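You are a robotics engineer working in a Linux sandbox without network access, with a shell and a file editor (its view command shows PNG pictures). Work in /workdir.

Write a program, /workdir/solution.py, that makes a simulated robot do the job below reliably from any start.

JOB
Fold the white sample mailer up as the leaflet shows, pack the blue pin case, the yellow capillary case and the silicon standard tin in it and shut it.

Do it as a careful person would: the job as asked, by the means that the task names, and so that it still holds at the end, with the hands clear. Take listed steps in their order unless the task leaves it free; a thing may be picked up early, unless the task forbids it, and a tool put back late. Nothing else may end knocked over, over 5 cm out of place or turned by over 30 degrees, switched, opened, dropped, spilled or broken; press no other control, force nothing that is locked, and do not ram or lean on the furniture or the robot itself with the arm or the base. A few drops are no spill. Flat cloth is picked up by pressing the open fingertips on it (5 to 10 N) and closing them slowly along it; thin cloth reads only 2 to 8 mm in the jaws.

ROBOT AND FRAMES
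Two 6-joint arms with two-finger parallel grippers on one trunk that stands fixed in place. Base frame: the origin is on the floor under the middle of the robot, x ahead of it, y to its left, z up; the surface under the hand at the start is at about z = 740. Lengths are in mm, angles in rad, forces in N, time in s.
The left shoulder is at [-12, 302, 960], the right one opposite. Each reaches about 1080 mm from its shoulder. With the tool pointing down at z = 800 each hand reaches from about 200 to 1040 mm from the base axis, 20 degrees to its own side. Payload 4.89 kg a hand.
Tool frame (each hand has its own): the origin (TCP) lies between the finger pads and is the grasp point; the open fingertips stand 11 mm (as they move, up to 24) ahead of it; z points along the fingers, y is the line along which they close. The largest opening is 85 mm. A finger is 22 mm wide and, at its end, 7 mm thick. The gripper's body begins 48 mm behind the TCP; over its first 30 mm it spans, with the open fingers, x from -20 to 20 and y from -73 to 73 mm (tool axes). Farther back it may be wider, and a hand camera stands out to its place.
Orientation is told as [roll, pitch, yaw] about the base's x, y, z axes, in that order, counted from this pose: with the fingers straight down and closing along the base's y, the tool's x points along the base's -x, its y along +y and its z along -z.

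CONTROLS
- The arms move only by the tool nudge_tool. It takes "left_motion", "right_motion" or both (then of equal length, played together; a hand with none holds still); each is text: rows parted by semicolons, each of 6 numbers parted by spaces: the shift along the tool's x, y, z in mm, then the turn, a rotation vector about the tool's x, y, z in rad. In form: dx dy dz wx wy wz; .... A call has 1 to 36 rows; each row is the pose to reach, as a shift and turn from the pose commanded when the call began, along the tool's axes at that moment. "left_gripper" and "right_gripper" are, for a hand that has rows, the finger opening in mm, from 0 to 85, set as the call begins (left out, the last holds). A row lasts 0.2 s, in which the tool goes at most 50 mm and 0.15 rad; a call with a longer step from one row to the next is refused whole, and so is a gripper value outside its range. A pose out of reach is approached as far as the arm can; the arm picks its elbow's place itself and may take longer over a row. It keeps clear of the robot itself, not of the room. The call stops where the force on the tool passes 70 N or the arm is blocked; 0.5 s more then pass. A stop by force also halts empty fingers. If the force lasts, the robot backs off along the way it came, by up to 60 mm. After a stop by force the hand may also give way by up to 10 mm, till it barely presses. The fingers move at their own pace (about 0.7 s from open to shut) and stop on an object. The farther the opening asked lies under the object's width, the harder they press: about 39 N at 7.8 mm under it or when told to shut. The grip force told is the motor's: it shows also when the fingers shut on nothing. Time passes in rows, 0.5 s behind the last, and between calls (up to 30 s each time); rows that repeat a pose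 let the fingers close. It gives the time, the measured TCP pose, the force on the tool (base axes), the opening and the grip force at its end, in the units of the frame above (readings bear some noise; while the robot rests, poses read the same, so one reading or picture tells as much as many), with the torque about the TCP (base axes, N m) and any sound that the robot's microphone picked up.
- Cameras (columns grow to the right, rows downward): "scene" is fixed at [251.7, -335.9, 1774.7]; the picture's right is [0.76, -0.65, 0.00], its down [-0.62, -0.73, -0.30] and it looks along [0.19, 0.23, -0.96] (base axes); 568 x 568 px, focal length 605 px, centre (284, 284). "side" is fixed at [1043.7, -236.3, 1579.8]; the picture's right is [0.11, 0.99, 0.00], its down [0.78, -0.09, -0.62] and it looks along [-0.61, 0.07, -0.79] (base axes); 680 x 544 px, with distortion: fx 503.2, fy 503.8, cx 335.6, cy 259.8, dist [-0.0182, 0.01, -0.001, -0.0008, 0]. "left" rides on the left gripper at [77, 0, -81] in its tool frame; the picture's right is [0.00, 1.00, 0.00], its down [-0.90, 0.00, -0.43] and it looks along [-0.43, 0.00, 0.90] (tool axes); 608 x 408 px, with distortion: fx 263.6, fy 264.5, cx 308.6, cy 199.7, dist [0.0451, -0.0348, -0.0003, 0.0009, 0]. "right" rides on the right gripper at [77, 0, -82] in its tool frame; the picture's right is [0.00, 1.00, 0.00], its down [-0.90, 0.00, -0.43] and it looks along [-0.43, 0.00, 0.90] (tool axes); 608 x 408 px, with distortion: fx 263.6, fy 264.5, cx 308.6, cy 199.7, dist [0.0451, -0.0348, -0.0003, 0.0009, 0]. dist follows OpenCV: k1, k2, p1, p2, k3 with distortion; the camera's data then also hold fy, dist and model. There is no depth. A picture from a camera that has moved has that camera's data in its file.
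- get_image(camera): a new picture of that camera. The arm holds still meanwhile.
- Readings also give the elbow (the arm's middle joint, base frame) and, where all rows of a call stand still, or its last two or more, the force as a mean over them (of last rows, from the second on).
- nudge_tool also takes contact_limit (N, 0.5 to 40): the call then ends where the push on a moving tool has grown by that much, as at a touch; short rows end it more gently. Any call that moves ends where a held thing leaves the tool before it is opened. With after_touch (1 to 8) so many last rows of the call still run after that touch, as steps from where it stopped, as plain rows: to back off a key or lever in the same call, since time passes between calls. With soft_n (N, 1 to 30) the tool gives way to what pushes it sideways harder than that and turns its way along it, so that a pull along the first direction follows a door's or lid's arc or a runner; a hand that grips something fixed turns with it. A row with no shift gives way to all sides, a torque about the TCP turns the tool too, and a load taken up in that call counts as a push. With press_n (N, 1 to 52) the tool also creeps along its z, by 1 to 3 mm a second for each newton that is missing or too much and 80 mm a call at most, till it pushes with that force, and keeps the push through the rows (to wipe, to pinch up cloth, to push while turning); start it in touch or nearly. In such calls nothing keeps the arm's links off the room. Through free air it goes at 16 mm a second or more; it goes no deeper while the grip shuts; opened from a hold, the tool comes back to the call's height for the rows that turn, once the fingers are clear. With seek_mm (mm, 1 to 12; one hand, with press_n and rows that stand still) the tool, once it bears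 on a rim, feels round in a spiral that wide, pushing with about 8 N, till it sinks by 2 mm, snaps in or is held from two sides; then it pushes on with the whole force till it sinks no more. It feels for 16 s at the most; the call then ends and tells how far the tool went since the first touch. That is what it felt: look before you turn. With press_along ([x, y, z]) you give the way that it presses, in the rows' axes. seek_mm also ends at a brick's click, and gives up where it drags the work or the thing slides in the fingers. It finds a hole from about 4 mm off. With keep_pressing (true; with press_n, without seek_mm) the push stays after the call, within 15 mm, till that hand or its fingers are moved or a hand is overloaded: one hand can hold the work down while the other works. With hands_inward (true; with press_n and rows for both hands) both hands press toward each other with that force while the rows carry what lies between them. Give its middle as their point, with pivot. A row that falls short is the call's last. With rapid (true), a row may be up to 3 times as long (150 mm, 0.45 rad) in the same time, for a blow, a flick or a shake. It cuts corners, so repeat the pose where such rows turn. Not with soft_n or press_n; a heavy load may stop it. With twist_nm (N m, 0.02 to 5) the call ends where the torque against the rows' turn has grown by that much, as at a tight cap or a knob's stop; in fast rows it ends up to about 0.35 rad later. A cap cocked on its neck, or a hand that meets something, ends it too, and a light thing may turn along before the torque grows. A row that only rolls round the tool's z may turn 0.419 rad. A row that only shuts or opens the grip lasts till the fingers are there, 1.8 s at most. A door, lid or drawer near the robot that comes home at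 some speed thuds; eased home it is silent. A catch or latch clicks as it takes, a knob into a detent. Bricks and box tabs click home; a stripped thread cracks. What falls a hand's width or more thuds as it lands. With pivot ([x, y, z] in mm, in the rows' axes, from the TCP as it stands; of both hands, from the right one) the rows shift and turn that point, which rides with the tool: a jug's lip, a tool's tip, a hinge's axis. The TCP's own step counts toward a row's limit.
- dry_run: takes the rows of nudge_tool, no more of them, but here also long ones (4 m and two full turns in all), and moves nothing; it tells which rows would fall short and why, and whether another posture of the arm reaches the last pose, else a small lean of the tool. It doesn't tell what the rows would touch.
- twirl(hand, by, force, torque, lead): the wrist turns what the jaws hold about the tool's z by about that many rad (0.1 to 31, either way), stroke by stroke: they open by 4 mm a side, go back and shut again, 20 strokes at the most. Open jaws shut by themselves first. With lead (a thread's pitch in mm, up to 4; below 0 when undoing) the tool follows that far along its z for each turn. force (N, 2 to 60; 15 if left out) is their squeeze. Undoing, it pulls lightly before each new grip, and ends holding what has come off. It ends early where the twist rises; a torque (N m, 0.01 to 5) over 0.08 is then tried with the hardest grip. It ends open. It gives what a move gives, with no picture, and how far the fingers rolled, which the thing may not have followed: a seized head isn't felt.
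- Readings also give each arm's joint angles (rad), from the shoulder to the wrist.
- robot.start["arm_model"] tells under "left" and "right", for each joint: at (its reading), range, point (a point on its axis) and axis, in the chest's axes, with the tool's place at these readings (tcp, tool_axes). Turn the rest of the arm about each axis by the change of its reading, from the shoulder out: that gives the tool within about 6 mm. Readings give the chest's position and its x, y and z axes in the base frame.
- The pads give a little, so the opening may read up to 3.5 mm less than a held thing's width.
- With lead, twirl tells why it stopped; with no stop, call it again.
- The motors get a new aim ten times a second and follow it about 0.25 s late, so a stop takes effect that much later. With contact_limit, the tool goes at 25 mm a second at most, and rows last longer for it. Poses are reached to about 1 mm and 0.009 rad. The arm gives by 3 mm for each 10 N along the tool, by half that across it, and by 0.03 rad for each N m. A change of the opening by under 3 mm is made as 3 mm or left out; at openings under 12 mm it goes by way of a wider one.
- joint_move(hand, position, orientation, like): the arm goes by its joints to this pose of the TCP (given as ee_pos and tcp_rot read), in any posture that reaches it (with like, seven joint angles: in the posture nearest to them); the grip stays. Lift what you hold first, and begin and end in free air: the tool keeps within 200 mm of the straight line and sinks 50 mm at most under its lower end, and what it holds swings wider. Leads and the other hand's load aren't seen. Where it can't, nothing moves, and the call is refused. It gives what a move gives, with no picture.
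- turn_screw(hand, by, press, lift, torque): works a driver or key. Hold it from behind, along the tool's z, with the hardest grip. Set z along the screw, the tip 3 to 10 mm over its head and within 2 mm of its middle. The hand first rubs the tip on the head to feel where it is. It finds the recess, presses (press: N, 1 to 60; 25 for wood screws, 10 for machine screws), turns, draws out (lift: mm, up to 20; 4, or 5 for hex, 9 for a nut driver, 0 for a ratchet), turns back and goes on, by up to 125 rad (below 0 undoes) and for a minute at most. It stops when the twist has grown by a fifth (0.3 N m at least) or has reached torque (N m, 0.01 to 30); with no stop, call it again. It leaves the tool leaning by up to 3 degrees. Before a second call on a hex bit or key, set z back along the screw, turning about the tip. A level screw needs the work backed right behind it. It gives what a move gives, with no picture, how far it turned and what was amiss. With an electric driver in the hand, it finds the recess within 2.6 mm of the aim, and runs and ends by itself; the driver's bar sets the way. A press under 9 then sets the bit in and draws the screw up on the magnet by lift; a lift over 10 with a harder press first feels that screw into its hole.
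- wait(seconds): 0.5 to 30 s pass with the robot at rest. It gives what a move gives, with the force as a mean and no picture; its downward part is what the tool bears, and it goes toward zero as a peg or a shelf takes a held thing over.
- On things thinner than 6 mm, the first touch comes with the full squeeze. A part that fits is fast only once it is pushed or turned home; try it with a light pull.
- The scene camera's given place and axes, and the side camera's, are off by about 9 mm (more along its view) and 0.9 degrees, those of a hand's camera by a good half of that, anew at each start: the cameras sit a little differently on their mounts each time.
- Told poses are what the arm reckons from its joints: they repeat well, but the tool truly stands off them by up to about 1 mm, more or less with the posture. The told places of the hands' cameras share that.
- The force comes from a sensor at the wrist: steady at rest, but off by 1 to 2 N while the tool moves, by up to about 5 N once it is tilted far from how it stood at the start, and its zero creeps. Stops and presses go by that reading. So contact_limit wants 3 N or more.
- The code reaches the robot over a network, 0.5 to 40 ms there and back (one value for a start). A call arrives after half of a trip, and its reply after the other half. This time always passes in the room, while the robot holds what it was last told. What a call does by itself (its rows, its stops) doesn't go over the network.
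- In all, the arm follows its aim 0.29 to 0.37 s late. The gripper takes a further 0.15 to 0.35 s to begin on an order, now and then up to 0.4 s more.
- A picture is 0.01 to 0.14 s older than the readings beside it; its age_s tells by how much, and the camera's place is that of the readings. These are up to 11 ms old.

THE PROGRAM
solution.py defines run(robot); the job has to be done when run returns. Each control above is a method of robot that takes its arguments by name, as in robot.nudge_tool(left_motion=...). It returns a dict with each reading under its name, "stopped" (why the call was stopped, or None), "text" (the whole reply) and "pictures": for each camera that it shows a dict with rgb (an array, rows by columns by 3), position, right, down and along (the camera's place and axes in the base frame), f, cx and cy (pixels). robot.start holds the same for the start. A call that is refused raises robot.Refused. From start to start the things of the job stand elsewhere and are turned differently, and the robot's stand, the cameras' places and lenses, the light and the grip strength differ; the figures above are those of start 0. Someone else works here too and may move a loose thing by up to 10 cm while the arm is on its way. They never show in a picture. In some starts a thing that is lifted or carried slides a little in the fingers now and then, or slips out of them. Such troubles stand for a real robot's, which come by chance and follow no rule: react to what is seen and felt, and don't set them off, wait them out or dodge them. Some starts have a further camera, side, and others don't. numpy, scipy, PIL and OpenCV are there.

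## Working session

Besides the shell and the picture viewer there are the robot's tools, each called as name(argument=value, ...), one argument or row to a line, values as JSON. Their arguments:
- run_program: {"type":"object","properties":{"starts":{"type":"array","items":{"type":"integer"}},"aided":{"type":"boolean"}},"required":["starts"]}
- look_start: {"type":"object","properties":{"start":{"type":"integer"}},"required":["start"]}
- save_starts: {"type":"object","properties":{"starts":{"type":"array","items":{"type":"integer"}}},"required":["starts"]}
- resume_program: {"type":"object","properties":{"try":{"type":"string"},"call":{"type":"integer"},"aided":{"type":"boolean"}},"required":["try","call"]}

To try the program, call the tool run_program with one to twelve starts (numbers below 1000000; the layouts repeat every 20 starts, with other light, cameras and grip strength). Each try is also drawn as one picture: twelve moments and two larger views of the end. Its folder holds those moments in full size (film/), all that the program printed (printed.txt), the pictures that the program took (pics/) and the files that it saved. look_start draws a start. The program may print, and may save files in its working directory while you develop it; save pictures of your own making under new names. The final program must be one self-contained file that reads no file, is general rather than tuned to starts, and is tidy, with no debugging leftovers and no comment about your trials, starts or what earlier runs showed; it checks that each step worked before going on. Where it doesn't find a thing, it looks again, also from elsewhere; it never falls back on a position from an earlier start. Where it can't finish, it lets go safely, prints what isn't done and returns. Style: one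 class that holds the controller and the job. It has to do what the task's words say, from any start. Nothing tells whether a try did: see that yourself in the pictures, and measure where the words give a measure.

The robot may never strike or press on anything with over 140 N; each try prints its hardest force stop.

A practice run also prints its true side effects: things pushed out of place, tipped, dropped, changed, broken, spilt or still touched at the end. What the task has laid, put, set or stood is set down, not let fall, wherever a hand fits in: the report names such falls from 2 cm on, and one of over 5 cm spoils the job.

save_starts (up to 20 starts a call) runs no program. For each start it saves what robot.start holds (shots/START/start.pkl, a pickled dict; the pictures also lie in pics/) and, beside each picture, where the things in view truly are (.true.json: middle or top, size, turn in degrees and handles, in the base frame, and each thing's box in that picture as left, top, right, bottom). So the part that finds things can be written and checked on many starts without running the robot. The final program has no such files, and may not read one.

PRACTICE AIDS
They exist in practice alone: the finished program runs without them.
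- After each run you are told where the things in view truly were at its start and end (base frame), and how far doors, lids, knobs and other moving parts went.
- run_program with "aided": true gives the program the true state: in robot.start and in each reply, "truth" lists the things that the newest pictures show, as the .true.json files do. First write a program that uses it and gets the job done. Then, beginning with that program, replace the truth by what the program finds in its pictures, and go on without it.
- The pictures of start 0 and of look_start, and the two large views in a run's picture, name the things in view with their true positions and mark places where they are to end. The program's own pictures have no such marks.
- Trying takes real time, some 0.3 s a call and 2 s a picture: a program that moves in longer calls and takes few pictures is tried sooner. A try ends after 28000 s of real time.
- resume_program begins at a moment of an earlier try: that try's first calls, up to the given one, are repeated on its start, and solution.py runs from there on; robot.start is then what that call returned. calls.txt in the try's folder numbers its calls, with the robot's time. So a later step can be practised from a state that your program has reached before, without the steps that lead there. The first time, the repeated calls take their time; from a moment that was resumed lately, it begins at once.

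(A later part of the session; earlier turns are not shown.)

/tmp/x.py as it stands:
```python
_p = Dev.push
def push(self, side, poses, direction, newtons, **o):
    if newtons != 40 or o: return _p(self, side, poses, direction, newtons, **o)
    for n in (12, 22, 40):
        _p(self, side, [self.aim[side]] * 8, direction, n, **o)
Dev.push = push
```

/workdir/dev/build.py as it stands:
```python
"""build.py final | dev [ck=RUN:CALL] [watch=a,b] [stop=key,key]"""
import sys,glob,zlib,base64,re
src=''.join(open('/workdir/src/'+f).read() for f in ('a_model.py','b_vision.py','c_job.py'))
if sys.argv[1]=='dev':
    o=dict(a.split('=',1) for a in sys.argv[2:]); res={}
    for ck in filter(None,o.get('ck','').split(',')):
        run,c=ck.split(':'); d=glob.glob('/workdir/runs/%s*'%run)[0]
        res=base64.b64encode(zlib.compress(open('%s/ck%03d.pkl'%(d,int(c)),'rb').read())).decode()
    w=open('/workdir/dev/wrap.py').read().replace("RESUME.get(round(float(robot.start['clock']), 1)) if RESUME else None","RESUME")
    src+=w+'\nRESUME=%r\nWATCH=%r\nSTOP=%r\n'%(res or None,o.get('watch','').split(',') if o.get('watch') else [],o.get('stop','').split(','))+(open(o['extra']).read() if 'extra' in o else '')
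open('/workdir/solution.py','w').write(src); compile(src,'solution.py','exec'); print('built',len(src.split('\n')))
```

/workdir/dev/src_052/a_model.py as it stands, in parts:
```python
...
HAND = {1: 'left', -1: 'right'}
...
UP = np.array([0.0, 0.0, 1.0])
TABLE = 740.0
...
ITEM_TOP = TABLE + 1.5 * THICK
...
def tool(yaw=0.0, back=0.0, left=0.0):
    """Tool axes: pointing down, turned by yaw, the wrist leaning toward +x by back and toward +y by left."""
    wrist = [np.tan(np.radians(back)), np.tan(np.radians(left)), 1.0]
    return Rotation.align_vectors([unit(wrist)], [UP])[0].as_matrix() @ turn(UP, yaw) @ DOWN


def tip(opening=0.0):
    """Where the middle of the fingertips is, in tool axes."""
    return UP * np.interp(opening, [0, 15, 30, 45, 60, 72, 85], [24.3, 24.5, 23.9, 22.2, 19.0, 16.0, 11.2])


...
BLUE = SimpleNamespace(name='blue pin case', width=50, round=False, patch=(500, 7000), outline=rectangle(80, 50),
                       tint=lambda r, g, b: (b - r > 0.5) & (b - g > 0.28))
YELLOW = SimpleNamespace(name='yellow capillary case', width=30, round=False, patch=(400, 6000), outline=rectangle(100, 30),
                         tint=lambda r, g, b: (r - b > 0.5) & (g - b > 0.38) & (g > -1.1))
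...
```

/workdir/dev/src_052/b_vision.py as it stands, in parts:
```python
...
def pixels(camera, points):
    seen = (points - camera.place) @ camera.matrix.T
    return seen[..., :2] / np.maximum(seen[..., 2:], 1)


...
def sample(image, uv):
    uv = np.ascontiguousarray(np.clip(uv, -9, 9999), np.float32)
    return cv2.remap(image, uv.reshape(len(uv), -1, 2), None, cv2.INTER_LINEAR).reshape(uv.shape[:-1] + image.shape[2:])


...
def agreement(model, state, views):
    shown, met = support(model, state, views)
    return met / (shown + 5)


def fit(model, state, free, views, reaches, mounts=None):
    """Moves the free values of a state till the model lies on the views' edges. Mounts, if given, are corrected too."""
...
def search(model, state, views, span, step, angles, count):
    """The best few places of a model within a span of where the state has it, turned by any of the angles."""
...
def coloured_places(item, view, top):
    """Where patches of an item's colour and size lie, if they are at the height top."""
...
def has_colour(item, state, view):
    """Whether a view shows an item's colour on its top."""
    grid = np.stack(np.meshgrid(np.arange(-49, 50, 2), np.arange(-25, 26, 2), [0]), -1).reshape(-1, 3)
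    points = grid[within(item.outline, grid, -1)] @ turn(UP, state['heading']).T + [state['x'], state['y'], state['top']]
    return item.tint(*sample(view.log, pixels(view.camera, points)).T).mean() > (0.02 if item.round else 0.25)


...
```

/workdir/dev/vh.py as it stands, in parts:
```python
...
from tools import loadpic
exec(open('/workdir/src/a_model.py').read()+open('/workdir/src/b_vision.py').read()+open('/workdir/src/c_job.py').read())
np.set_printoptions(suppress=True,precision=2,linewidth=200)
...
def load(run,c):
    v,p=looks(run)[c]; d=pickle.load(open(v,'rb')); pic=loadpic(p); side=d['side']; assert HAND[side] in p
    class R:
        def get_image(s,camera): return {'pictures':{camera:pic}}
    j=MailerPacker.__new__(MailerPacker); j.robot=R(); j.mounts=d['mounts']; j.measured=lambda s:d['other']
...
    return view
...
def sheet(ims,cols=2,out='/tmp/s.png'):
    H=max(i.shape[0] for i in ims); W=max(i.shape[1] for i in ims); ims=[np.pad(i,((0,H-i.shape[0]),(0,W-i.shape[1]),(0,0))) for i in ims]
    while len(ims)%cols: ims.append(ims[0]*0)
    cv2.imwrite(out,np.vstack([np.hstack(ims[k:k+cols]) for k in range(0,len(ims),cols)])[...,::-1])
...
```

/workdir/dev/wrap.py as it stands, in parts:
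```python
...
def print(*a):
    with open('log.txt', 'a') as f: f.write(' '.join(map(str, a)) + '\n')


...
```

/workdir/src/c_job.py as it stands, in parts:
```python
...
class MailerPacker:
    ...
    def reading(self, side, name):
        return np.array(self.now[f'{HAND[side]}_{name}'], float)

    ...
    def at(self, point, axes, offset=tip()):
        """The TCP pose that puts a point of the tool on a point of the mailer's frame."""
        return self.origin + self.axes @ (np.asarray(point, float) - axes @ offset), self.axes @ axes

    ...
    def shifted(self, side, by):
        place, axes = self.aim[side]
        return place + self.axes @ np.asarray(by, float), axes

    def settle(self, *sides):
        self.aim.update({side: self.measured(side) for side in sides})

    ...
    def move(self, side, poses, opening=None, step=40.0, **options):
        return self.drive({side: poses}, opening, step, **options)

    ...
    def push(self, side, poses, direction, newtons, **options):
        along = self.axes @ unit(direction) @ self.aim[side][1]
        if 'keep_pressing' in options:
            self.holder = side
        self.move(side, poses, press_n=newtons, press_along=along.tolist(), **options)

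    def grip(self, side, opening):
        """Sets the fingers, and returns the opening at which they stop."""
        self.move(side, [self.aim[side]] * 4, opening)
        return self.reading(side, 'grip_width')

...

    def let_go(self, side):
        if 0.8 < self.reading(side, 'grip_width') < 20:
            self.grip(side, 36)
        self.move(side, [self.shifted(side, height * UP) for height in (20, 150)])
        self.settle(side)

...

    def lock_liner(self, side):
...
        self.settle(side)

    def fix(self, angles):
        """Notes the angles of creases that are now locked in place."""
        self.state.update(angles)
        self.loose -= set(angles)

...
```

resume_program(
  try="051_start15",
  call=160,
  aided=true,
)

```text
start 15: the program ran to its end; ended at 662 s after 175 calls; force stops 0; side effects: none; picture: runs/054_start15/film.png
truly, at the start (base frame, mm): white sample mailer middle [376.0, 8.0, 741.0], turned -58.0 degrees; blue pin case middle [597.0, -270.0, 756.0], turned -81.0 degrees; white sample mailer inside top [379.0, 11.0, 743.0], turned -58.0 degrees; yellow capillary case middle [518.0, -283.0, 756.0], turned -81.0 degrees; silicon standard tin middle [418.0, 382.0, 756.0], turned 109.0 degrees; blue lab t-shirt middle [777.0, 388.0, 788.0], its own corners (two of the hem, then the upper outer ends) [[769.0, 482.0, 748.0], [797.0, 378.0, 746.0], [648.0, 468.0, 756.0], [837.0, 458.0, 745.0]], the middle of its top edge [745.0, 277.0, 748.0], 12% lying open; dispatch board middle [553.0, -277.0, 744.0], turned -81.0 degrees; laundry basket middle [755.0, 380.0, 785.0], turned 180.0 degrees; white sample mailer right inner wall middle [479.0, -158.0, 741.0], turned to -0.0 degrees (shut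 90.0, open 0.0); white sample mailer tuck flap middle [588.0, 140.0, 741.0], turned to -0.0 degrees (shut 90.0, open 0.0); white sample mailer right wall top middle [460.0, -127.0, 741.0], turned to -0.0 degrees (shut 90.0, open 0.0); white sample mailer right outer wall middle [440.0, -96.0, 741.0], turned to -0.0 degrees (shut 90.0, open 0.0); white sample mailer left lid wing middle [466.0, 184.0, 741.0], turned to 0.0 degrees (shut 90.0, open 0.0); lint-free cloth middle [616.0, -548.0, 851.0], its own corners [[711.0, -612.0, 851.0], [681.0, -458.0, 852.0], [526.0, -486.0, 853.0], [557.0, -640.0, 851.0]], 100% lying open; white sample mailer right front ear middle [361.0, -127.0, 741.0], turned to -0.0 degrees (shut 90.0, open 0.0); white sample mailer lid middle [520.0, 98.0, 741.0], turned to -0.0 degrees (shut 90.0, open 0.0)
truly, at the end (base frame, mm): white sample mailer middle [440.0, 17.0, 741.0], turned -90.0 degrees; blue pin case middle [597.0, -270.0, 756.0], turned -81.0 degrees; white sample mailer inside top [444.0, 17.0, 743.0], turned -90.0 degrees; yellow capillary case middle [518.0, -283.0, 756.0], turned -81.0 degrees; silicon standard tin middle [418.0, 382.0, 756.0], turned 109.0 degrees; white sample mailer left lid wing middle [493.0, 119.0, 859.0], turned to 0.7 degrees (shut 90.0, open 0.0); white sample mailer right lid wing middle [494.0, -85.0, 859.0], turned to -1.0 degrees (shut 90.0, open 0.0); white sample mailer tuck flap middle [497.0, 17.0, 940.0], turned to -1.1 degrees (shut 90.0, open 0.0); white sample mailer left wall top middle [439.0, 102.0, 809.0], turned to 92.9 degrees (shut 90.0, open 0.0); white sample mailer right wall top middle [440.0, -69.0, 809.0], turned to 93.0 degrees (shut 90.0, open 0.0); white sample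 mailer lid middle [494.0, 17.0, 859.0], turned to -1.2 degrees (shut 90.0, open 0.0); white sample mailer left outer wall middle [439.0, 105.0, 776.0], turned to 89.6 degrees (shut 90.0, open 0.0); white sample mailer left front ear middle [411.0, 102.0, 774.0], turned to 89.5 degrees (shut 90.0, open 0.0); white sample mailer left inner wall middle [439.0, 98.0, 776.0], turned to 86.5 degrees (shut 90.0, open 0.0); white sample mailer right outer wall middle [440.0, -72.0, 776.0], turned to 89.6 degrees (shut 90.0, open 0.0); white sample mailer right front ear middle [411.0, -69.0, 774.0], turned to 89.5 degrees (shut 90.0, open 0.0)
truly, parts that move: white sample mailer right inner wall turns from 90 (shut) to 0 (open) degrees: -0 at the start, -0 to 109.1 on the way, 86.3 at the end; white sample mailer tuck flap turns from 90 (shut) to 0 (open) degrees: -0 at the start, -1.1 to -0 on the way, -1.1 at the end; white sample mailer right wall top turns from 90 (shut) to 0 (open) degrees: -0 at the start, -0.4 to 97.8 on the way, 93 at the end; white sample mailer right outer wall turns from 90 (shut) to 0 (open) degrees: -0 at the start, -0.2 to 90.3 on the way, 89.6 at the end; white sample mailer left lid wing turns from 90 (shut) to 0 (open) degrees: 0 at the start, -1.5 to 1.4 on the way, 0.7 at the end; white sample mailer right front ear turns from 90 (shut) to 0 (open) degrees: -0 at the start, -18 to 158.8 on the way, 89.5 at the end; white sample mailer lid turns from 90 (shut) to 0 (open) degrees: -0 at the start, -1.2 to 1 on the way, -1.2 at the end; white sample mailer left back ear turns from 90 (shut) to 0 (open) degrees: 0 at the start, -11.8 to 154.7 on the way, 89.4 at the end
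```

```bash
cd /workdir; cut -c1-220 runs/054_start15/log.txt | sed -E 's/ (x|y|heading)=[-0-9]+//g; s/^ +//'
```

```text
== raise_side_wall -1 c160 t377
glr c163 t383 a0.66 436 18(20) -0 
OBS c173 t407 a0.71 433 20(22) -0 Fro=85 Bac=72 lbEar=87 lfEar=91 rbEar=83 rfEar=87 rWal=30 
== fold_side_wall -1 c173 t407
hold_ear l c175 F [-1. -0.  0.] tip [ 26.  84. 180.] w50 Fro=85 Bac=72 lbEar=86 lfEar=90
gll c176 t424 a0.69 434 21 -0 
hold_ear l c178 F [-1. -1.  0.] tip [14. 84. 19.] w50 Fro=85 Bac=72 lbEar=86 lfEar=90 rbEar=84 rfEar=88
hold_ear l c180 F [-1. -0.  0.] tip [14. 84. 16.] w3 Fro=85 Bac=72 lbEar=89 lfEar=90 rbEar=84 rfEar=88
hold_ear l c182 F [-1.  0.  3.] tip [11. 85.  7.] w3 Fro=85 Bac=86 lbEar=88 lfEar=90 rbEar=84 rfEar=88
press_down l c184 F [-11.   4.  39.] tip [12. 84.  4.] w3 Fro=85 Bac=90 lbEar=89 lfEar=90 rbEar=84 rfEar=88
glr c185 t432 a0.65 436 18 1 
crease_ridge r c187 F [0. 0. 0.] tip [  -1. -239.   32.] w0 Fro=85 Bac=90 lbEar=89 lfEar=90
crease_ridge r c189 F [ 1. -1. -1.] tip [  0. -98.  87.] w0 Bac=90 lbEar=89 lfEar=90 rbEar=89 rfEar=88 rWal=84 rRid=13 rLin=7
crease_ridge r c191 F [  4. -23.  24.] tip [  5. -74.  70.] w0 lbEar=89 lfEar=90 rbEar=89 rfEar=90 rWal=89 rRid=95 rLin=8
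crease_ridge r c193 F [1. 0. 0.] tip [   1. -130.   79.] w0 Bac=90 lbEar=89 lfEar=90 rbEar=86 rfEar=88 rWal=50 rRid=51 rLin=5
crease_ridge r c195 F [ 1.  0. -0.] tip [   1. -141.  119.] w0 Fro=85 Bac=90 lbEar=89 lfEar=90 rRid=48 rLin=5
roll_liner r c198 F [-1. -6. 11.] tip [  2. -81.  51.] w37 
lock_liner r c202 F [-3.  4.  2.] tip [ 25. -84.  27.] w35 Bac=90 lbEar=89 lfEar=90 rbEar=89 rfEar=89 rWal=89 rRid=96 rLin=66
lock_liner r c204 F [-3.  6.  6.] tip [ 25. -83.  27.] w18 Bac=90 lbEar=89 lfEar=90 rbEar=89 rfEar=89 rWal=89 rRid=78 rLin=92
> c205 stopped in row 5 (right hand): the held thing left the tool; the commanded pose is now the measured one
lock_liner r c207 F [-3. 13.  7.] tip [ 26. -88.  27.] w16 Bac=90 lbEar=89 lfEar=90 rbEar=90 rfEar=90 rWal=90 rRid=70 rLin=107
lock_liner r c208 F [-3. 13.  7.] tip [ 26. -88.  27.] w16 Bac=90 lbEar=89 lfEar=90 rbEar=90 rfEar=90 rWal=90 rRid=70 rLin=107
lock_liner r c210 F [-1. 10.  8.] tip [ 27. -89.  21.] w15 Bac=90 lbEar=89 lfEar=90 rbEar=90 rfEar=90 rWal=90 rRid=70 rLin=109
> c211 heard: click
lock_liner r c212 F [-2.  6. 21.] tip [ 26. -89.   9.] w14 Bac=90 lbEar=89 lfEar=90 rbEar=89 rfEar=89 rWal=90 rRid=91 rLin=89
lock_liner r c214 F [-3.  8. 32.] tip [ 26. -90.   9.] w14 Bac=90 lbEar=89 lfEar=90 rbEar=89 rfEar=89 rWal=90 rRid=95 rLin=86
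lock_liner r c216 F [-6.  6. 45.] tip [ 26. -90.   8.] w14 Bac=90 lbEar=89 lfEar=90 rbEar=90 rfEar=89 rWal=90 rRid=95 rLin=86
lock_liner r c218 F [-0. -1.  1.] tip [ 26. -87.  12.] w14 Bac=90 lbEar=89 lfEar=90 rbEar=90 rfEar=89 rWal=90 rRid=93 rLin=86
lock_liner r c220 F [-0. -1.  1.] tip [ 25. -87.  13.] w30 Bac=90 lbEar=89 lfEar=90 rbEar=90 rfEar=89 rWal=90 rRid=93 rLin=86
lock_liner r c222 F [ 1. -2.  0.] tip [-16. -86. 102.] w30 Bac=90 lbEar=89 lfEar=90 rfEar=89 rWal=90 rRid=93 rLin=86
let_go l c223 F [ 3. -1. 16.] tip [14. 86. -4.] w41 
> c224 stopped in row 4 (left hand): the held thing left the tool; the commanded pose is now the measured one
OBS c228 t483 a0.72 440 9(11) 2 Fro=88 Bac=90 lbEar=87 lfEar=83 rbEar=84(90) rfEar=87 rWal=89 
== raise_side_wall 1 c228 t483
gll c231 t502 a0.79 439 11 2 
OBS c241 t526 a0.68 437 9(11) 2 Fro=91 Bac=90 lbEar=86 lfEar=88 lWal=31 
== fold_side_wall 1 c241 t526
glr c243 t538 a0.68 438 9(11) 2 
hold_wall r c246 F [-1. -1. 15.] tip [ -4. -85.   4.] w9 
gll c247 t544 a0.69 438 9 2 
crease_ridge l c249 F [-1.  1.  0.] tip [ -0. 237.  31.] w0 Fro=91 Bac=90 lWal=31 rbEar=90 rfEar=90 rWal=90 rRid=93 rLin=87
crease_ridge l c251 F [-1.  2.  0.] tip [-1. 99. 88.] w0 lbEar=89 lfEar=89 lWal=85 lRid=13 lLin=7 rbEar=90 rfEar=90 rWal=90 rRid=93 rLin=87
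crease_ridge l c253 F [ 3. 22. 22.] tip [ 4. 75. 69.] w0 lbEar=89 lfEar=90 lWal=88 lRid=98 lLin=9 rbEar=90 rfEar=90 rWal=90 rRid=93 rLin=87
crease_ridge l c255 F [-1.  1.  0.] tip [ -1. 131.  80.] w0 lbEar=86 lfEar=89 lWal=49 lRid=53 lLin=5 rbEar=90 rfEar=90 rWal=90 rRid=93 rLin=87
crease_ridge l c257 F [-1.  2.  0.] tip [ -1. 141. 120.] w0 Fro=91 Bac=90 lRid=50 lLin=5 rbEar=90 rfEar=90 rWal=90 rRid=93 rLin=87
roll_liner l c260 F [-1.  9. 12.] tip [ 2. 82. 50.] w38 
lock_liner l c264 F [-2. -3.  3.] tip [26. 84. 26.] w35 lbEar=89 lfEar=89 lWal=89 lRid=98 lLin=64 rbEar=90 rfEar=90 rWal=90 rRid=93 rLin=87
lock_liner l c266 F [-1. -2.  6.] tip [26. 84. 27.] w18 lbEar=89 lfEar=89 lWal=89 lRid=80 lLin=89 rbEar=90 rfEar=90 rWal=90 rRid=93 rLin=87
> c267 stopped in row 5 (left hand): the held thing left the tool; the commanded pose is now the measured one
lock_liner l c269 F [ -4. -15.   7.] tip [26. 87. 27.] w15 lbEar=89 lfEar=89 lWal=90 lRid=73 lLin=101 rbEar=90 rfEar=90 rWal=90 rRid=93 rLin=87
lock_liner l c270 F [ -4. -15.   7.] tip [26. 87. 27.] w15 lbEar=89 lfEar=89 lWal=90 lRid=73 lLin=101 rbEar=90 rfEar=90 rWal=90 rRid=93 rLin=87
lock_liner l c272 F [ -1. -15.  10.] tip [26. 87. 25.] w15 lbEar=89 lfEar=89 lWal=90 lRid=72 lLin=102 rbEar=90 rfEar=90 rWal=90 rRid=93 rLin=87
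lock_liner l c274 F [-2. -8. 21.] tip [26. 90. 11.] w14 Bac=90 lbEar=90 lfEar=90 lWal=90 lRid=70 lLin=109 rbEar=90 rfEar=90 rWal=90 rRid=93 rLin=87
lock_liner l c276 F [-2. -7. 32.] tip [26. 90. 11.] w14 Bac=90 lbEar=90 lfEar=90 lWal=90 lRid=70 lLin=109 rbEar=90 rfEar=90 rWal=90 rRid=93 rLin=87
lock_liner l c278 F [-2. -6. 45.] tip [25. 89. 10.] w14 Bac=90 lbEar=90 lfEar=90 lWal=90 lRid=70 lLin=109 rbEar=90 rfEar=90 rWal=90 rRid=93 rLin=87
lock_liner l c280 F [ 1.  2. -1.] tip [26. 87. 15.] w13 Bac=90 lbEar=90 lfEar=90 lWal=90 lRid=70 lLin=109 rbEar=90 rfEar=90 rWal=90 rRid=93 rLin=87
lock_liner l c282 F [1. 0. 0.] tip [25. 87. 16.] w30 Bac=90 lbEar=90 lfEar=90 lWal=90 lRid=70 lLin=109 rbEar=90 rfEar=90 rWal=90 rRid=93 rLin=87
lock_liner l c284 F [ 0.  1. -1.] tip [-16.  85. 105.] w30 Fro=91 lfEar=90 lWal=90 lRid=70 lLin=109 rbEar=90 rfEar=90 rWal=90 rRid=93 rLin=87
let_go r c285 F [ 1. -1. 18.] tip [ -3. -85.   1.] w38 
OBS c289 t594 a0.65 441 12(14) 1 Fro=90 Bac=90 lbEar=87 lfEar=91 lWal=90 lRid=92(70) lLin=88(108) 
== fold_side_wall 1 c289 t594
glr c291 t609 a0.62 440 13 1 
hold_wall r c294 F [-2. -2. 24.] tip [ -4. -85.   6.] w9 
gll c295 t614 a0.68 441(439) 12 1 
crease_ridge l c297 F [-1.  1. -0.] tip [ -2. 239.  31.] w0 Fro=91 Bac=90 lWal=90 rbEar=90 rfEar=90 rWal=90 rRid=93 rLin=87
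crease_ridge l c299 F [-1.  1. -0.] tip [ 1. 98. 86.] w0 lbEar=90 lfEar=90 lWal=90 lRid=70 lLin=108 rbEar=90 rfEar=90 rWal=90 rRid=94 rLin=86
crease_ridge l c301 F [ 4. 23. 26.] tip [ 6. 74. 69.] w0 lbEar=90 lfEar=90 lWal=90 lRid=70 lLin=108 rbEar=90 rfEar=90 rWal=90 rRid=94 rLin=86
crease_ridge l c303 F [-0.  0.  0.] tip [  1. 130.  79.] w0 lbEar=90 lfEar=90 lWal=90 lRid=70 lLin=108 rbEar=90 rfEar=90 rWal=90 rRid=94 rLin=86
crease_ridge l c305 F [ 0. -0.  0.] tip [  0. 141. 119.] w0 Fro=91 Bac=90 lWal=90 lRid=70 rbEar=90 rfEar=90 rWal=90 rRid=94 rLin=86
roll_liner l c308 F [ 1. 12. 11.] tip [ 2. 82. 50.] w37 
lock_liner l c312 F [ 1. -1.  0.] tip [26. 85. 25.] w34 lbEar=90 lfEar=90 lWal=90 lRid=70 lLin=108 rbEar=90 rfEar=90 rWal=90 rRid=94 rLin=86
lock_liner l c314 F [ 1. -1.  0.] tip [27. 85. 24.] w14 lbEar=90 lfEar=90 lWal=90 lRid=70 lLin=108 rbEar=90 rfEar=90 rWal=90 rRid=94 rLin=86
lock_liner l c316 F [-1. -7. -1.] tip [26. 90. 24.] w15 lbEar=90 lfEar=90 lWal=90 lRid=69 lLin=110 rbEar=90 rfEar=90 rWal=90 rRid=94 rLin=86
lock_liner l c318 F [-0. -4.  3.] tip [27. 90. 11.] w14 lbEar=90 lfEar=90 lWal=90 lRid=78 lLin=102 rbEar=90 rfEar=90 rWal=90 rRid=94 rLin=86
> c319 heard: click
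lock_liner l c320 F [-2. -5. 21.] tip [27. 90.  9.] w14 Bac=89 lbEar=90 lfEar=90 lWal=90 lRid=93 lLin=87 rbEar=90 rfEar=90 rWal=90 rRid=94 rLin=86
lock_liner l c322 F [-2. -3. 32.] tip [27. 90.  8.] w14 Bac=89 lbEar=90 lfEar=90 lWal=90 lRid=95 lLin=86 rbEar=90 rfEar=90 rWal=90 rRid=94 rLin=86
lock_liner l c324 F [-2. -2. 45.] tip [26. 90.  8.] w14 Bac=89 lbEar=89 lfEar=90 lWal=90 lRid=95 lLin=85 rbEar=90 rfEar=90 rWal=90 rRid=94 rLin=86
lock_liner l c326 F [ 1. -0.  0.] tip [26. 86. 12.] w14 Bac=89 lbEar=89 lfEar=90 lWal=90 lRid=93 lLin=86 rbEar=90 rfEar=90 rWal=90 rRid=94 rLin=86
lock_liner l c328 F [ 0. -0.  0.] tip [26. 86. 12.] w30 Bac=89 lbEar=89 lfEar=90 lWal=90 lRid=93 lLin=86 rbEar=90 rfEar=90 rWal=90 rRid=94 rLin=86
lock_liner l c330 F [ 0. -0.  0.] tip [-16.  85. 102.] w30 Fro=91 lfEar=90 lWal=90 lRid=93 lLin=86 rbEar=90 rfEar=90 rWal=90 rRid=94 rLin=86
let_go r c331 F [ 1. -2. 16.] tip [ -4. -84.   1.] w38 
OBS c335 t662 a0.65 441 15(17) 0 Fro=90 Bac=89 lbEar=90 lfEar=107(90) lWal=89 
END c335 t662
```

```bash
cd /workdir; python3 - <<'E'
p='src/c_job.py'; s=open(p).read()
old=s[s.index("    def lock_liner(self, side):"):s.index("    def fix(self, angles):")]
new='''    def lock_liner(self, side):
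        """The inner fingertip draws the liner over its slot, and the edge of the leaning palm presses the ridge down."""
        def pad(y, z):
            return self.at((24, side * y, z), tool(0, -25, side * -4), tip(22) + [0, -side * 11, 0])
        self.move(side, [pad(74, 20)], step=8)
        self.move(side, [pad(74, 20), pad(76, 17), pad(86, 16), pad(86, 16)], 22, step=2)
        self.push(side, [self.aim[side]] * 12, -UP, 40)
        self.move(side, [self.shifted(side, (0, -side * 7, 22))], step=8)
        self.move(side, [self.shifted(side, (-40, -side * 6, 90))], step=25)
        self.settle(side)

'''
s=s.replace(old,new)
open(p,'w').write(s)
E
sed -i 's/newtons != 45/newtons != 40 or o/; s/(12, 22, 32, 45)/(12, 22, 40)/' /tmp/x.py
python3 dev/build.py dev ck=054_start15:173 watch=lock_liner stop=open_lid extra=/tmp/x.py
```

```text
built 1365
```

resume_program(
  try="054_start15",
  call=173,
  aided=true,
)

```text
start 15: the program ran to its end; ended at 579 s after 89 calls; force stops 0; side effects: none; picture: runs/055_start15/film.png
truly, at the start (base frame, mm): white sample mailer middle [376.0, 8.0, 741.0], turned -58.0 degrees; blue pin case middle [597.0, -270.0, 756.0], turned -81.0 degrees; white sample mailer inside top [379.0, 11.0, 743.0], turned -58.0 degrees; yellow capillary case middle [518.0, -283.0, 756.0], turned -81.0 degrees; silicon standard tin middle [418.0, 382.0, 756.0], turned 109.0 degrees; blue lab t-shirt middle [777.0, 388.0, 788.0], its own corners (two of the hem, then the upper outer ends) [[769.0, 482.0, 748.0], [797.0, 378.0, 746.0], [648.0, 468.0, 756.0], [837.0, 458.0, 745.0]], the middle of its top edge [745.0, 277.0, 748.0], 12% lying open; dispatch board middle [553.0, -277.0, 744.0], turned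 -81.0 degrees; laundry basket middle [755.0, 380.0, 785.0], turned 180.0 degrees; white sample mailer right inner wall middle [479.0, -158.0, 741.0], turned to -0.0 degrees (shut 90.0, open 0.0); white sample mailer tuck flap middle [588.0, 140.0, 741.0], turned to -0.0 degrees (shut 90.0, open 0.0); white sample mailer right wall top middle [460.0, -127.0, 741.0], turned to -0.0 degrees (shut 90.0, open 0.0); white sample mailer right outer wall middle [440.0, -96.0, 741.0], turned to -0.0 degrees (shut 90.0, open 0.0); white sample mailer left lid wing middle [466.0, 184.0, 741.0], turned to 0.0 degrees (shut 90.0, open 0.0); lint-free cloth middle [616.0, -548.0, 851.0], its own corners [[711.0, -612.0, 851.0], [681.0, -458.0, 852.0], [526.0, -486.0, 853.0], [557.0, -640.0, 851.0]], 100% lying open; white sample mailer right front ear middle [361.0, -127.0, 741.0], turned to -0.0 degrees (shut 90.0, open 0.0); white sample mailer lid middle [520.0, 98.0, 741.0], turned to -0.0 degrees (shut 90.0, open 0.0)
truly, at the end (base frame, mm): white sample mailer middle [433.0, 7.0, 741.0], turned -93.0 degrees; blue pin case middle [597.0, -270.0, 756.0], turned -81.0 degrees; white sample mailer inside top [437.0, 7.0, 743.0], turned -93.0 degrees; yellow capillary case middle [518.0, -283.0, 756.0], turned -81.0 degrees; silicon standard tin middle [418.0, 382.0, 756.0], turned 109.0 degrees; white sample mailer right lid wing middle [480.0, -97.0, 859.0], turned to 0.7 degrees (shut 90.0, open 0.0); white sample mailer left lid wing middle [490.0, 106.0, 859.0], turned to 0.7 degrees (shut 90.0, open 0.0); white sample mailer tuck flap middle [487.0, 4.0, 940.0], turned to -1.0 degrees (shut 90.0, open 0.0); white sample mailer left wall top middle [438.0, 92.0, 809.0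], turned to 93.3 degrees (shut 90.0, open 0.0); white sample mailer right wall top middle [429.0, -78.0, 809.0], turned to 93.9 degrees (shut 90.0, open 0.0); white sample mailer lid middle [486.0, 4.0, 859.0], turned to -0.7 degrees (shut 90.0, open 0.0); white sample mailer left outer wall middle [438.0, 95.0, 776.0], turned to 89.6 degrees (shut 90.0, open 0.0); white sample mailer left front ear middle [409.0, 93.0, 774.0], turned to 89.5 degrees (shut 90.0, open 0.0); white sample mailer left inner wall middle [438.0, 88.0, 776.0], turned to 86.1 degrees (shut 90.0, open 0.0); white sample mailer right outer wall middle [429.0, -81.0, 776.0], turned to 89.6 degrees (shut 90.0, open 0.0); white sample mailer right front ear middle [401.0, -77.0, 774.0], turned to 89.5 degrees (shut 90.0, open 0.0)
truly, parts that move: white sample mailer right inner wall turns from 90 (shut) to 0 (open) degrees: -0 at the start, -0 to 108.2 on the way, 85.5 at the end; white sample mailer tuck flap turns from 90 (shut) to 0 (open) degrees: -0 at the start, -1 to -0 on the way, -1 at the end; white sample mailer right wall top turns from 90 (shut) to 0 (open) degrees: -0 at the start, -0 to 97.9 on the way, 93.9 at the end; white sample mailer right outer wall turns from 90 (shut) to 0 (open) degrees: -0 at the start, -0 to 90.3 on the way, 89.6 at the end; white sample mailer left lid wing turns from 90 (shut) to 0 (open) degrees: 0 at the start, -1.4 to 1.3 on the way, 0.7 at the end; white sample mailer right front ear turns from 90 (shut) to 0 (open) degrees: -0 at the start, -0 to 90.6 on the way, 89.5 at the end; white sample mailer lid turns from 90 (shut) to 0 (open) degrees: -0 at the start, -0.7 to -0 on the way, -0.7 at the end; white sample mailer right lid wing turns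 from 90 (shut) to 0 (open) degrees: 0 at the start, 0 to 0.7 on the way, 0.7 at the end
```

```bash
cd /workdir; cut -c1-220 runs/055_start15/log.txt | sed -E 's/ heading=[-0-9]+//g; s/ [lr][bf]Ear=(89|90)//g; s/^ +//'
```

```text
== fold_side_wall -1 c173 t407
gll c175 t408 a0.69 434 21 -0 
press_down l c179 F [-8.  5. 40.] tip [13. 85.  3.] w3 
glr c180 t416 a0.63 437 18 1 
crease_ridge r c183 F [  1. -24.  26.] tip [  4. -74.  70.] w0 
lock_liner r c192 F [-5.  6.  5.] tip [ 22. -83.  23.] w35 Bac=90 rWal=89 rRid=96 rLin=66 x=440 y=18
> c193 stopped in row 5 (right hand): the held thing left the tool; the commanded pose is now the measured one
lock_liner r c195 F [-3. 14. 10.] tip [ 24. -92.  22.] w24 Bac=90 rWal=90 rRid=70 rLin=108 x=440 y=17
lock_liner r c196 F [-3. 14. 10.] tip [ 24. -92.  22.] w24 Bac=90 rWal=90 rRid=70 rLin=108 x=440 y=17
> c197 heard: click
lock_liner r c198 F [-2.  9.  7.] tip [ 25. -94.  15.] w24 Bac=90 rWal=90 rRid=81 rLin=99 x=440 y=17
lock_liner r c200 F [-3.  8. 24.] tip [ 24. -94.  10.] w23 Bac=90 rWal=90 rRid=95 rLin=86 x=440 y=17
lock_liner r c202 F [-4.  6. 39.] tip [ 24. -93.   9.] w23 Bac=90 rWal=90 rRid=95 rLin=86 x=440 y=17
lock_liner r c204 F [ 0. -2.  1.] tip [ 24. -91.  15.] w22 Bac=90 rWal=90 rRid=93 rLin=86 x=440 y=17
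lock_liner r c206 F [-0. -1.  1.] tip [-16. -83. 104.] w22 Bac=90 rWal=90 rRid=93 rLin=86 x=440 y=17
let_go l c207 F [ 3. -1. 16.] tip [14. 86. -4.] w42 
> c208 stopped in row 3 (left hand): the held thing left the tool; the commanded pose is now the measured one
OBS c212 t468 a0.67 434 4 -2 Fro=89 Bac=90 lbEar=86 lfEar=76 rbEar=85(90) rWal=89 
== raise_side_wall 1 c212 t468
gll c215 t488 a0.76 433 5 -2 
OBS c225 t514 a0.68 431 2(4) -2 Fro=91 Bac=90 lbEar=87 lfEar=87 lWal=31 
== fold_side_wall 1 c225 t514
glr c227 t528 a0.66 430 2(4) -2 
hold_wall r c230 F [-6. -1. 24.] tip [ -4. -84.  11.] w9 
gll c231 t534 a0.68 432 2(4) -2 
crease_ridge l c234 F [ 3. 24. 24.] tip [ 5. 74. 69.] w0 
roll_liner l c239 F [-1. 10. 14.] tip [ 2. 81. 50.] w37 
lock_liner l c243 F [-2. -5.  2.] tip [22. 84. 23.] w35 lWal=89 lRid=98 lLin=64 rWal=90 rRid=95 rLin=86 x=434 y=4
> c244 stopped in row 7 (left hand): the held thing left the tool; the commanded pose is now the measured one
lock_liner l c246 F [ -2. -12.   7.] tip [24. 94. 20.] w23 lWal=90 lRid=70 lLin=108 rWal=90 rRid=95 rLin=86 x=434 y=6
lock_liner l c247 F [ -2. -12.   7.] tip [24. 94. 20.] w23 lWal=90 lRid=70 lLin=108 rWal=90 rRid=95 rLin=86 x=434 y=6
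> c248 heard: click
lock_liner l c249 F [-1. -7.  7.] tip [25. 96. 12.] w23 lWal=90 lRid=81 lLin=100 rWal=90 rRid=95 rLin=86 x=434 y=6
lock_liner l c251 F [-3. -6. 21.] tip [24. 96. 10.] w22 Fro=91 lWal=90 lRid=95 lLin=86 rWal=90 rRid=95 rLin=86 x=434 y=6
lock_liner l c253 F [-4. -4. 39.] tip [24. 95.  9.] w22 Fro=91 lWal=90 lRid=95 lLin=86 rWal=90 rRid=95 rLin=86 x=434 y=6
lock_liner l c255 F [0. 1. 0.] tip [24. 91. 15.] w22 lWal=90 lRid=93 lLin=86 rWal=90 rRid=95 rLin=86 x=434 y=6
lock_liner l c257 F [0. 0. 0.] tip [-17.  84. 104.] w22 Fro=91 lWal=90 lRid=93 lLin=86 rWal=90 rRid=95 rLin=86 x=434 y=6
OBS c262 t579 a0.64 434 5(7) -3 Fro=90 Bac=90 lbEar=87 lfEar=107(90) lWal=89 
END c262 t579
```

```bash
cd /workdir; python3 - <<'E'
p='src/c_job.py'; s=open(p).read()
s=s.replace('''    def let_go(self, side):
        if 0.8 < self.reading(side, 'grip_width') < 20:
            self.grip(side, 36)
        self.move(''','''    def release(self, side):
        """Opens fingers that pinch the card. They stop pressing first, or they would drag it as they open."""
        if 0.8 < self.reading(side, 'grip_width') < 20:
            if self.reading(side, 'ft_force')[2] > 12:
                self.push(side, [self.aim[side]] * 6, -UP, 1)
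            self.grip(side, 32)

    def let_go(self, side):
        self.release(side)
        self.move(''')
s=s.replace('''            place, axes = self.aim[side]
            if place[2] < TABLE + 280:
                if 0.8 < self.reading(side, 'grip_width') < 20:
                    self.grip(side, 30)
                back =''','''            if self.aim[side][0][2] < TABLE + 280:
                self.release(side)
                place, axes = self.aim[side]
                back =''')
open(p,'w').write(s)
E
grep -hE "item|== pack" runs/051_start0/log.txt runs/051_start2/log.txt | cut -c1-140; cat dev/vh.py
```

```text
== pack silicon standard tin c279 t717
  item silico c281 t717 [558.3 221.2 766.4   0. ] a0.75 ([561.0, 222.0, 756.0], -110.0, 0)
  item silico c283 t726 [558.6 221.2 768.6   0. ] a0.84 ([561.0, 222.0, 756.0], -110.0, 0)
  item silico c285 t732 [558.8 221.2 766.2   0. ] a0.81 ([561.0, 222.0, 756.0], -110.0, 0)
  item silico c304 t771 [433.   27.5 769.2   0. ] a0.85 ([436.0, 30.0, 751.0], -106.0, 0)
== pack blue pin case c305 t774
  item blue p c307 t774 [ 404.1 -446.9  763.2   46.7] a0.92 ([404.0, -446.0, 756.0], 47.0, 0)
  item blue p c309 t777 [ 404.2 -446.2  761.    46.5] a0.92 ([404.0, -446.0, 756.0], 47.0, 0)
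  item blue p c311 t783 [ 403.2 -447.1  763.    46.6] a0.93 ([404.0, -446.0, 756.0], 47.0, 0)
  item blue p c327 t817 [420.9 -25.  759.    3.5] a0.92 ([421.0, -24.0, 751.0], 3.0, 0)
== pack yellow capillary case c328 t820
  item yellow c330 t820 None None ([462.0, -501.0, 756.0], 47.0, 0)
  item yellow c333 t823 None None ([462.0, -501.0, 756.0], 47.0, 0)
  item yellow c336 t825 None None ([462.0, -501.0, 756.0], 47.0, 0)
  item yellow c339 t828 [ 463.5 -505.2  759.5   46.6] a0.89 ([462.0, -501.0, 756.0], 47.0, 0)
  item yellow c342 t834 [ 461.8 -502.4  762.9   46.5] a0.91 ([462.0, -501.0, 756.0], 47.0, 0)
  item yellow c344 t840 [ 461.8 -502.   762.8   46.5] a0.92 ([462.0, -501.0, 756.0], 47.0, 0)
  item yellow c360 t875 [416.3 -14.3 774.1  93.7] a0.91 ([416.0, -13.0, 767.0], 94.0, 0)
== pack silicon standard tin c253 t625
  item silico c255 t625 [559.  226.5 766.4   0. ] a0.75 ([564.0, 226.0, 756.0], 144.0, 0)
  item silico c257 t634 [559.9 226.3 768.4   0. ] a0.81 ([564.0, 226.0, 756.0], 144.0, 0)
  item silico c259 t639 [560.3 226.5 765.8   0. ] a0.77 ([564.0, 226.0, 756.0], 144.0, 0)
  item silico c278 t678 [446.4  52.2 769.4   0. ] a0.85 ([451.0, 53.0, 751.0], 149.0, 0)
== pack blue pin case c279 t681
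  item blue p c281 t681 [ 588.5 -495.5  762.3   43.9] a0.91 ([587.0, -496.0, 756.0], -137.0, 0)
  item blue p c283 t684 [ 586.4 -495.1  760.7   43.1] a0.92 ([587.0, -496.0, 756.0], -137.0, 0)
  item blue p c298 t727 None None ([606.0, -476.0, 756.0], -137.0, 0)
  item blue p c301 t732 None None ([606.0, -476.0, 756.0], -137.0, 0)
== pack blue pin case c302 t734
  item blue p c304 t734 None None ([606.0, -476.0, 756.0], -137.0, 0)
  item blue p c307 t737 None None ([606.0, -476.0, 756.0], -137.0, 0)
  item blue p c310 t738 None None ([606.0, -476.0, 756.0], -137.0, 0)
  item blue p c313 t741 [ 608.  -475.6  762.    44.1] a0.89 ([606.0, -476.0, 756.0], -137.0, 0)
  item blue p c316 t746 [ 605.5 -475.2  761.3   43.7] a0.93 ([606.0, -476.0, 756.0], -137.0, 0)
  item blue p c318 t752 [ 605.  -475.3  762.3   43.7] a0.92 ([606.0, -476.0, 756.0], -137.0, 0)
  item blue p c334 t786 [429.2  -1.1 758.8   1. ] a0.91 ([431.0, -2.0, 751.0], -179.0, 0)
== pack yellow capillary case c335 t789
  item yellow c337 t789 None None ([532.0, -437.0, 756.0], -137.0, 0)
  item yellow c340 t791 [ 531.3 -437.2  764.5   43.6] a0.78 ([532.0, -437.0, 756.0], -137.0, 0)
  item yellow c343 t797 [ 531.8 -437.7  764.7   43.3] a0.90 ([532.0, -437.0, 756.0], -137.0, 0)
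  item yellow c345 t803 [ 532.4 -437.2  762.8   43. ] a0.92 ([532.0, -437.0, 756.0], -137.0, 0)
  item yellow c361 t839 [425.4   9.8 773.6  91. ] a0.86 ([427.0, 9.0, 767.0], -89.0, 0)
import sys,time,glob,pickle,os; sys.path.insert(0,'/workdir/dev')
from tools import loadpic
exec(open('/workdir/src/a_model.py').read()+open('/workdir/src/b_vision.py').read()+open('/workdir/src/c_job.py').read())
np.set_printoptions(suppress=True,precision=2,linewidth=200)
def looks(run):
    d=glob.glob('/workdir/runs/%s*'%run)[0]; V=sorted(glob.glob(d+'/v*.pkl'),key=lambda f:int(os.path.basename(f)[1:-4]))
    P=sorted([f for f in glob.glob(d+'/pics/*.png') if ('left' in f or 'right' in f) and '/000_' not in f],key=lambda f:int(os.path.basename(f).split('_')[0]))
    P=P[len(P)-len(V):]
    return {int(os.path.basename(v)[1:-4]):(v,p) for v,p in zip(V,P)}
def load(run,c):
    v,p=looks(run)[c]; d=pickle.load(open(v,'rb')); pic=loadpic(p); side=d['side']; assert HAND[side] in p
    class R:
        def get_image(s,camera): return {'pictures':{camera:pic}}
    j=MailerPacker.__new__(MailerPacker); j.robot=R(); j.mounts=d['mounts']; j.measured=lambda s:d['other']
    view=j.look(side); view.rgb=cv2.undistort(np.ascontiguousarray(pic['rgb']),view.lens,np.array(pic.get('dist',np.zeros(5)),float)); view.d=d; d['state'].setdefault('tipped',0.)
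    return view
def draw(view,state,model=mailer_marks,size=420,box=None):
    m=model(state,view.camera); f=match(view,view.camera,m,state,1.5); uv=pixels(view.camera,m.place(state))
    ok=f.shown; a=np.maximum(uv[ok].min(0)-15,0).astype(int); b=(uv[ok].max(0)+15).astype(int)
    if box: a,b=np.array(box[:2]),np.array(box[2:])
    im=view.rgb[a[1]:b[1],a[0]:b[0]]; k=size/max(im.shape[:2]); im=cv2.resize(im,None,fx=k,fy=k,interpolation=cv2.INTER_CUBIC)
    for p,l,c in zip(uv[ok],m.line[ok],f.clear[ok]):
        q=((p-a+0.5)*k-0.5)*16; cv2.circle(im,(int(q[0]),int(q[1])),14,((255,0,0) if c<0.4 else (0,0,255) if l else (0,200,0)),-1,cv2.LINE_AA,4)
    return im
def sheet(ims,cols=2,out='/tmp/s.png'):
    H=max(i.shape[0] for i in ims); W=max(i.shape[1] for i in ims); ims=[np.pad(i,((0,H-i.shape[0]),(0,W-i.shape[1]),(0,0))) for i in ims]
    while len(ims)%cols: ims.append(ims[0]*0)
    cv2.imwrite(out,np.vstack([np.hstack(ims[k:k+cols]) for k in range(0,len(ims),cols)])[...,::-1])
def short(s): return '%.1f %.1f %.1f | '%tuple(s[n] for n in POSE)+' '.join('%s=%.0f'%(''.join(w[0] for w in n.split()[:-1])+n.split()[-1][:3].title(),s[n]) for n in NAMES[1:] if abs(s[n])>1.5)
def truth(*views):
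    t=dict(views[-1].d['state'])
    for v in views: t.update(v.d['truth'])
    return t
```

```bash
cd /workdir; cat > /tmp/a.py <<'E'
exec(open('/workdir/dev/vh.py').read())
ims=[]
for run,cs,item in (('051_start0',(330,333,336,339),YELLOW),('051_start2',(304,307,310,313),BLUE)):
    for c in cs:
        v=load(run,c); t=v.d['things'].get(item.name)
        pl=list(coloured_places(item,v,ITEM_TOP))
        if t:
            s=dict(x=t['centre'][0],y=t['centre'][1],top=764.,heading=t['yaw']); m=partial(item_marks,item)
            f=fit(m,s,['x','y','top','heading'],[v],(4,3,2))
            uv=pixels(v.camera,np.array([s['x'],s['y'],764.])); col=sample(v.log,uv[None])
            print(run,c,HAND[v.hand],np.round(pl),'agree %.2f'%agreement(m,f,[v]),has_colour(item,f,v),uv,col)
        else: print(run,c,'not in truth',pl)
        if c in (330,333,304,307): ims.append(cv2.resize(v.rgb,None,fx=.7,fy=.7,interpolation=cv2.INTER_AREA))
sheet(ims)
E
python3 /tmp/a.py
```

```text
051_start0 330 right [[ 451. -495.]] agree 0.89 True [135.99 183.86] [[0.17 0.14 0.12]]
051_start0 333 right [[ 455. -499.]] agree 0.90 True [195.52 129.46] [[0.22 0.19 0.17]]
051_start0 336 right [[ 453. -496.]] agree 0.90 True [240.85 208.1 ] [[0.26 0.23 0.23]]
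051_start0 339 right [[ 455. -494.]] agree 0.89 True [ 67.18 144.01] [[0.07 0.04 0.03]]
051_start2 304 right [[ 609. -492.]
 [ 646.  328.]
 [ 702.  354.]] agree 0.87 False [151.68 259.18] [[0.09 0.06 0.07]]
051_start2 307 right [] agree 0.72 False [205.43 219.31] [[0.1  0.07 0.07]]
051_start2 310 right [[ 580. -497.]] agree 0.73 False [243.82 277.52] [[-2.02 -2.09 -2.08]]
051_start2 313 right [[ 599. -470.]
 [ 661.  354.]] agree 0.89 True [ 93.62 230.18] [[0.11 0.08 0.09]]
```

View /tmp/s.png

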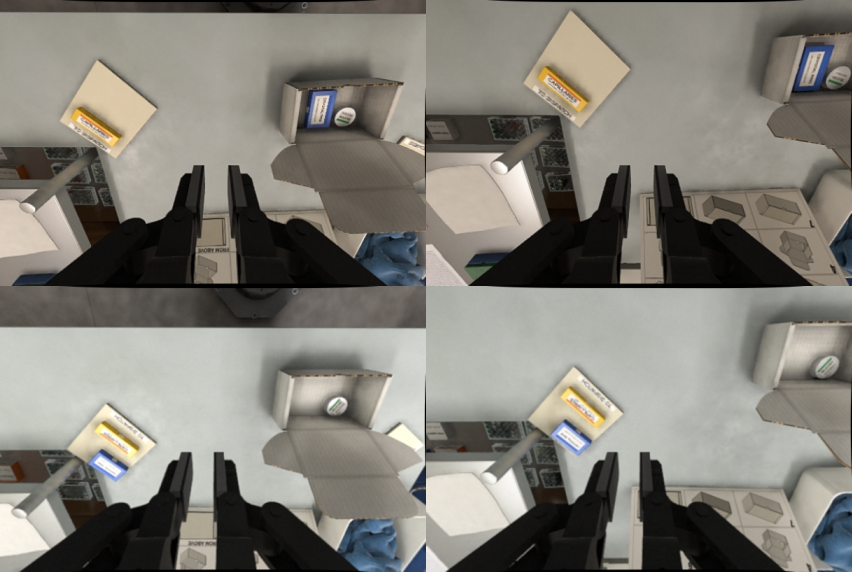

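```bash
cd /workdir; cat > /tmp/a.py <<'E'
exec(open('/workdir/dev/vh.py').read())
for run,cs,item in (('051_start0',(330,333),YELLOW),('051_start2',(337,),YELLOW)):
    for c in cs:
        v=load(run,c); t=v.d['things'].get(item.name); m=partial(item_marks,item); print(c,t['centre'],t['yaw'])
        for x,y in coloured_places(item,v,ITEM_TOP):
            for tr in search(m,{'x':x,'y':y,'top':ITEM_TOP,'heading':0},[v],45,3,np.arange(-90,90,5),6):
                f=fit(m,tr,['x','y','top','heading'],[v],(4,3,2))
                print('  ',np.round([tr['x'],tr['y'],tr['heading']]),np.round([f['x'],f['y'],f['top'],f['heading']]),'%.2f'%agreement(m,f,[v]),has_colour(item,f,v))
ims=[]
for run,cs,item in (('051_start2',(281,304,307,313),BLUE),('051_start0',(330,333),YELLOW),('051_start2',(337,340),YELLOW)):
    for c in cs:
        v=load(run,c); t=v.d['things'].get(item.name)
        uv=pixels(v.camera,np.array([*t['centre'][:2],764.])).astype(int); sl=np.s_[uv[1]-45:uv[1]+45,uv[0]-45:uv[0]+45]
        L=cv2.GaussianBlur(v.log,(0,0),0.7); tint=item.tint(*np.moveaxis(L,-1,0))
        a=cv2.resize(v.rgb[sl],None,fx=2.2,fy=2.2); b=cv2.resize(np.dstack([tint[sl]*255]*3).astype(np.uint8),None,fx=2.2,fy=2.2)
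        ims.append(np.vstack([a,b]))
        d=(L[sl][...,2]-L[sl][...,0]); print(c,np.percentile(d,[1,3,5,50,93,95,97,99]))
sheet(ims,4)
E
python3 /tmp/a.py
```

```text
330 [462.0, -501.0, 756.0] 47.0
   [ 457. -498.   50.] [ 460. -500.  764.   52.] 0.59 True
   [ 493. -450.  -45.] [ 489. -452.  764.  -43.] 0.48 False
   [ 418. -528.  -45.] [ 418. -526.  764.  -43.] 0.46 False
   [ 463. -522.   50.] [ 465. -524.  762.   54.] 0.59 False
   [ 481. -486.   25.] [ 485. -487.  762.   25.] 0.43 True
   [ 487. -501.   45.] [ 488. -499.  768.   47.] 0.69 False
333 [462.0, -501.0, 756.0] 47.0
   [ 461. -496.   45.] [ 461. -499.  765.   42.] 0.56 True
   [ 422. -532.  -45.] [ 422. -531.  764.  -43.] 0.48 False
   [ 497. -454.  -45.] [ 493. -456.  765.  -43.] 0.51 False
   [ 470. -529.   50.] [ 470. -525.  771.   47.] 0.64 False
   [ 458. -523.   70.] [ 458. -525.  764.   68.] 0.39 False
   [ 473. -484.   45.] [ 482. -493.  743.   46.] 0.51 True
337 [532.0, -437.0, 756.0] -137.0
   [ 532. -437.   40.] [ 530. -434.  767.   43.] 0.84 False
   [ 487. -416.   50.] [ 486. -408.  779.   43.] 0.79 False
   [ 487. -467.  -45.] [ 491. -470.  757.  -47.] 0.52 False
   [ 511. -392.   40.] [ 504. -386.  784.   43.] 0.77 False
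   [ 505. -404.   40.] [ 503. -402.  769.   41.] 0.67 False
   [ 526. -413.    5.] [ 524. -412.  766.    6.] 0.43 False
281 [-0.97 -0.55 -0.43 -0.04  0.47  0.57  0.67  0.79]
304 [-1.05 -0.52 -0.38 -0.02  0.41  0.48  0.57  0.7 ]
307 [-0.85 -0.64 -0.41 -0.02  0.38  0.45  0.54  0.67]
313 [-1.27 -0.67 -0.53 -0.01  0.59  0.66  0.72  0.78]
330 [-1.7  -1.34 -1.09 -0.16 -0.    0.    0.01  0.02]
333 [-1.48 -1.19 -1.11 -0.16 -0.01 -0.01 -0.    0.01]
337 [-1.3  -0.91 -0.59 -0.14  0.    0.    0.    0.01]
340 [-1.15 -0.78 -0.63 -0.11  0.01  0.01  0.01  0.01]
```

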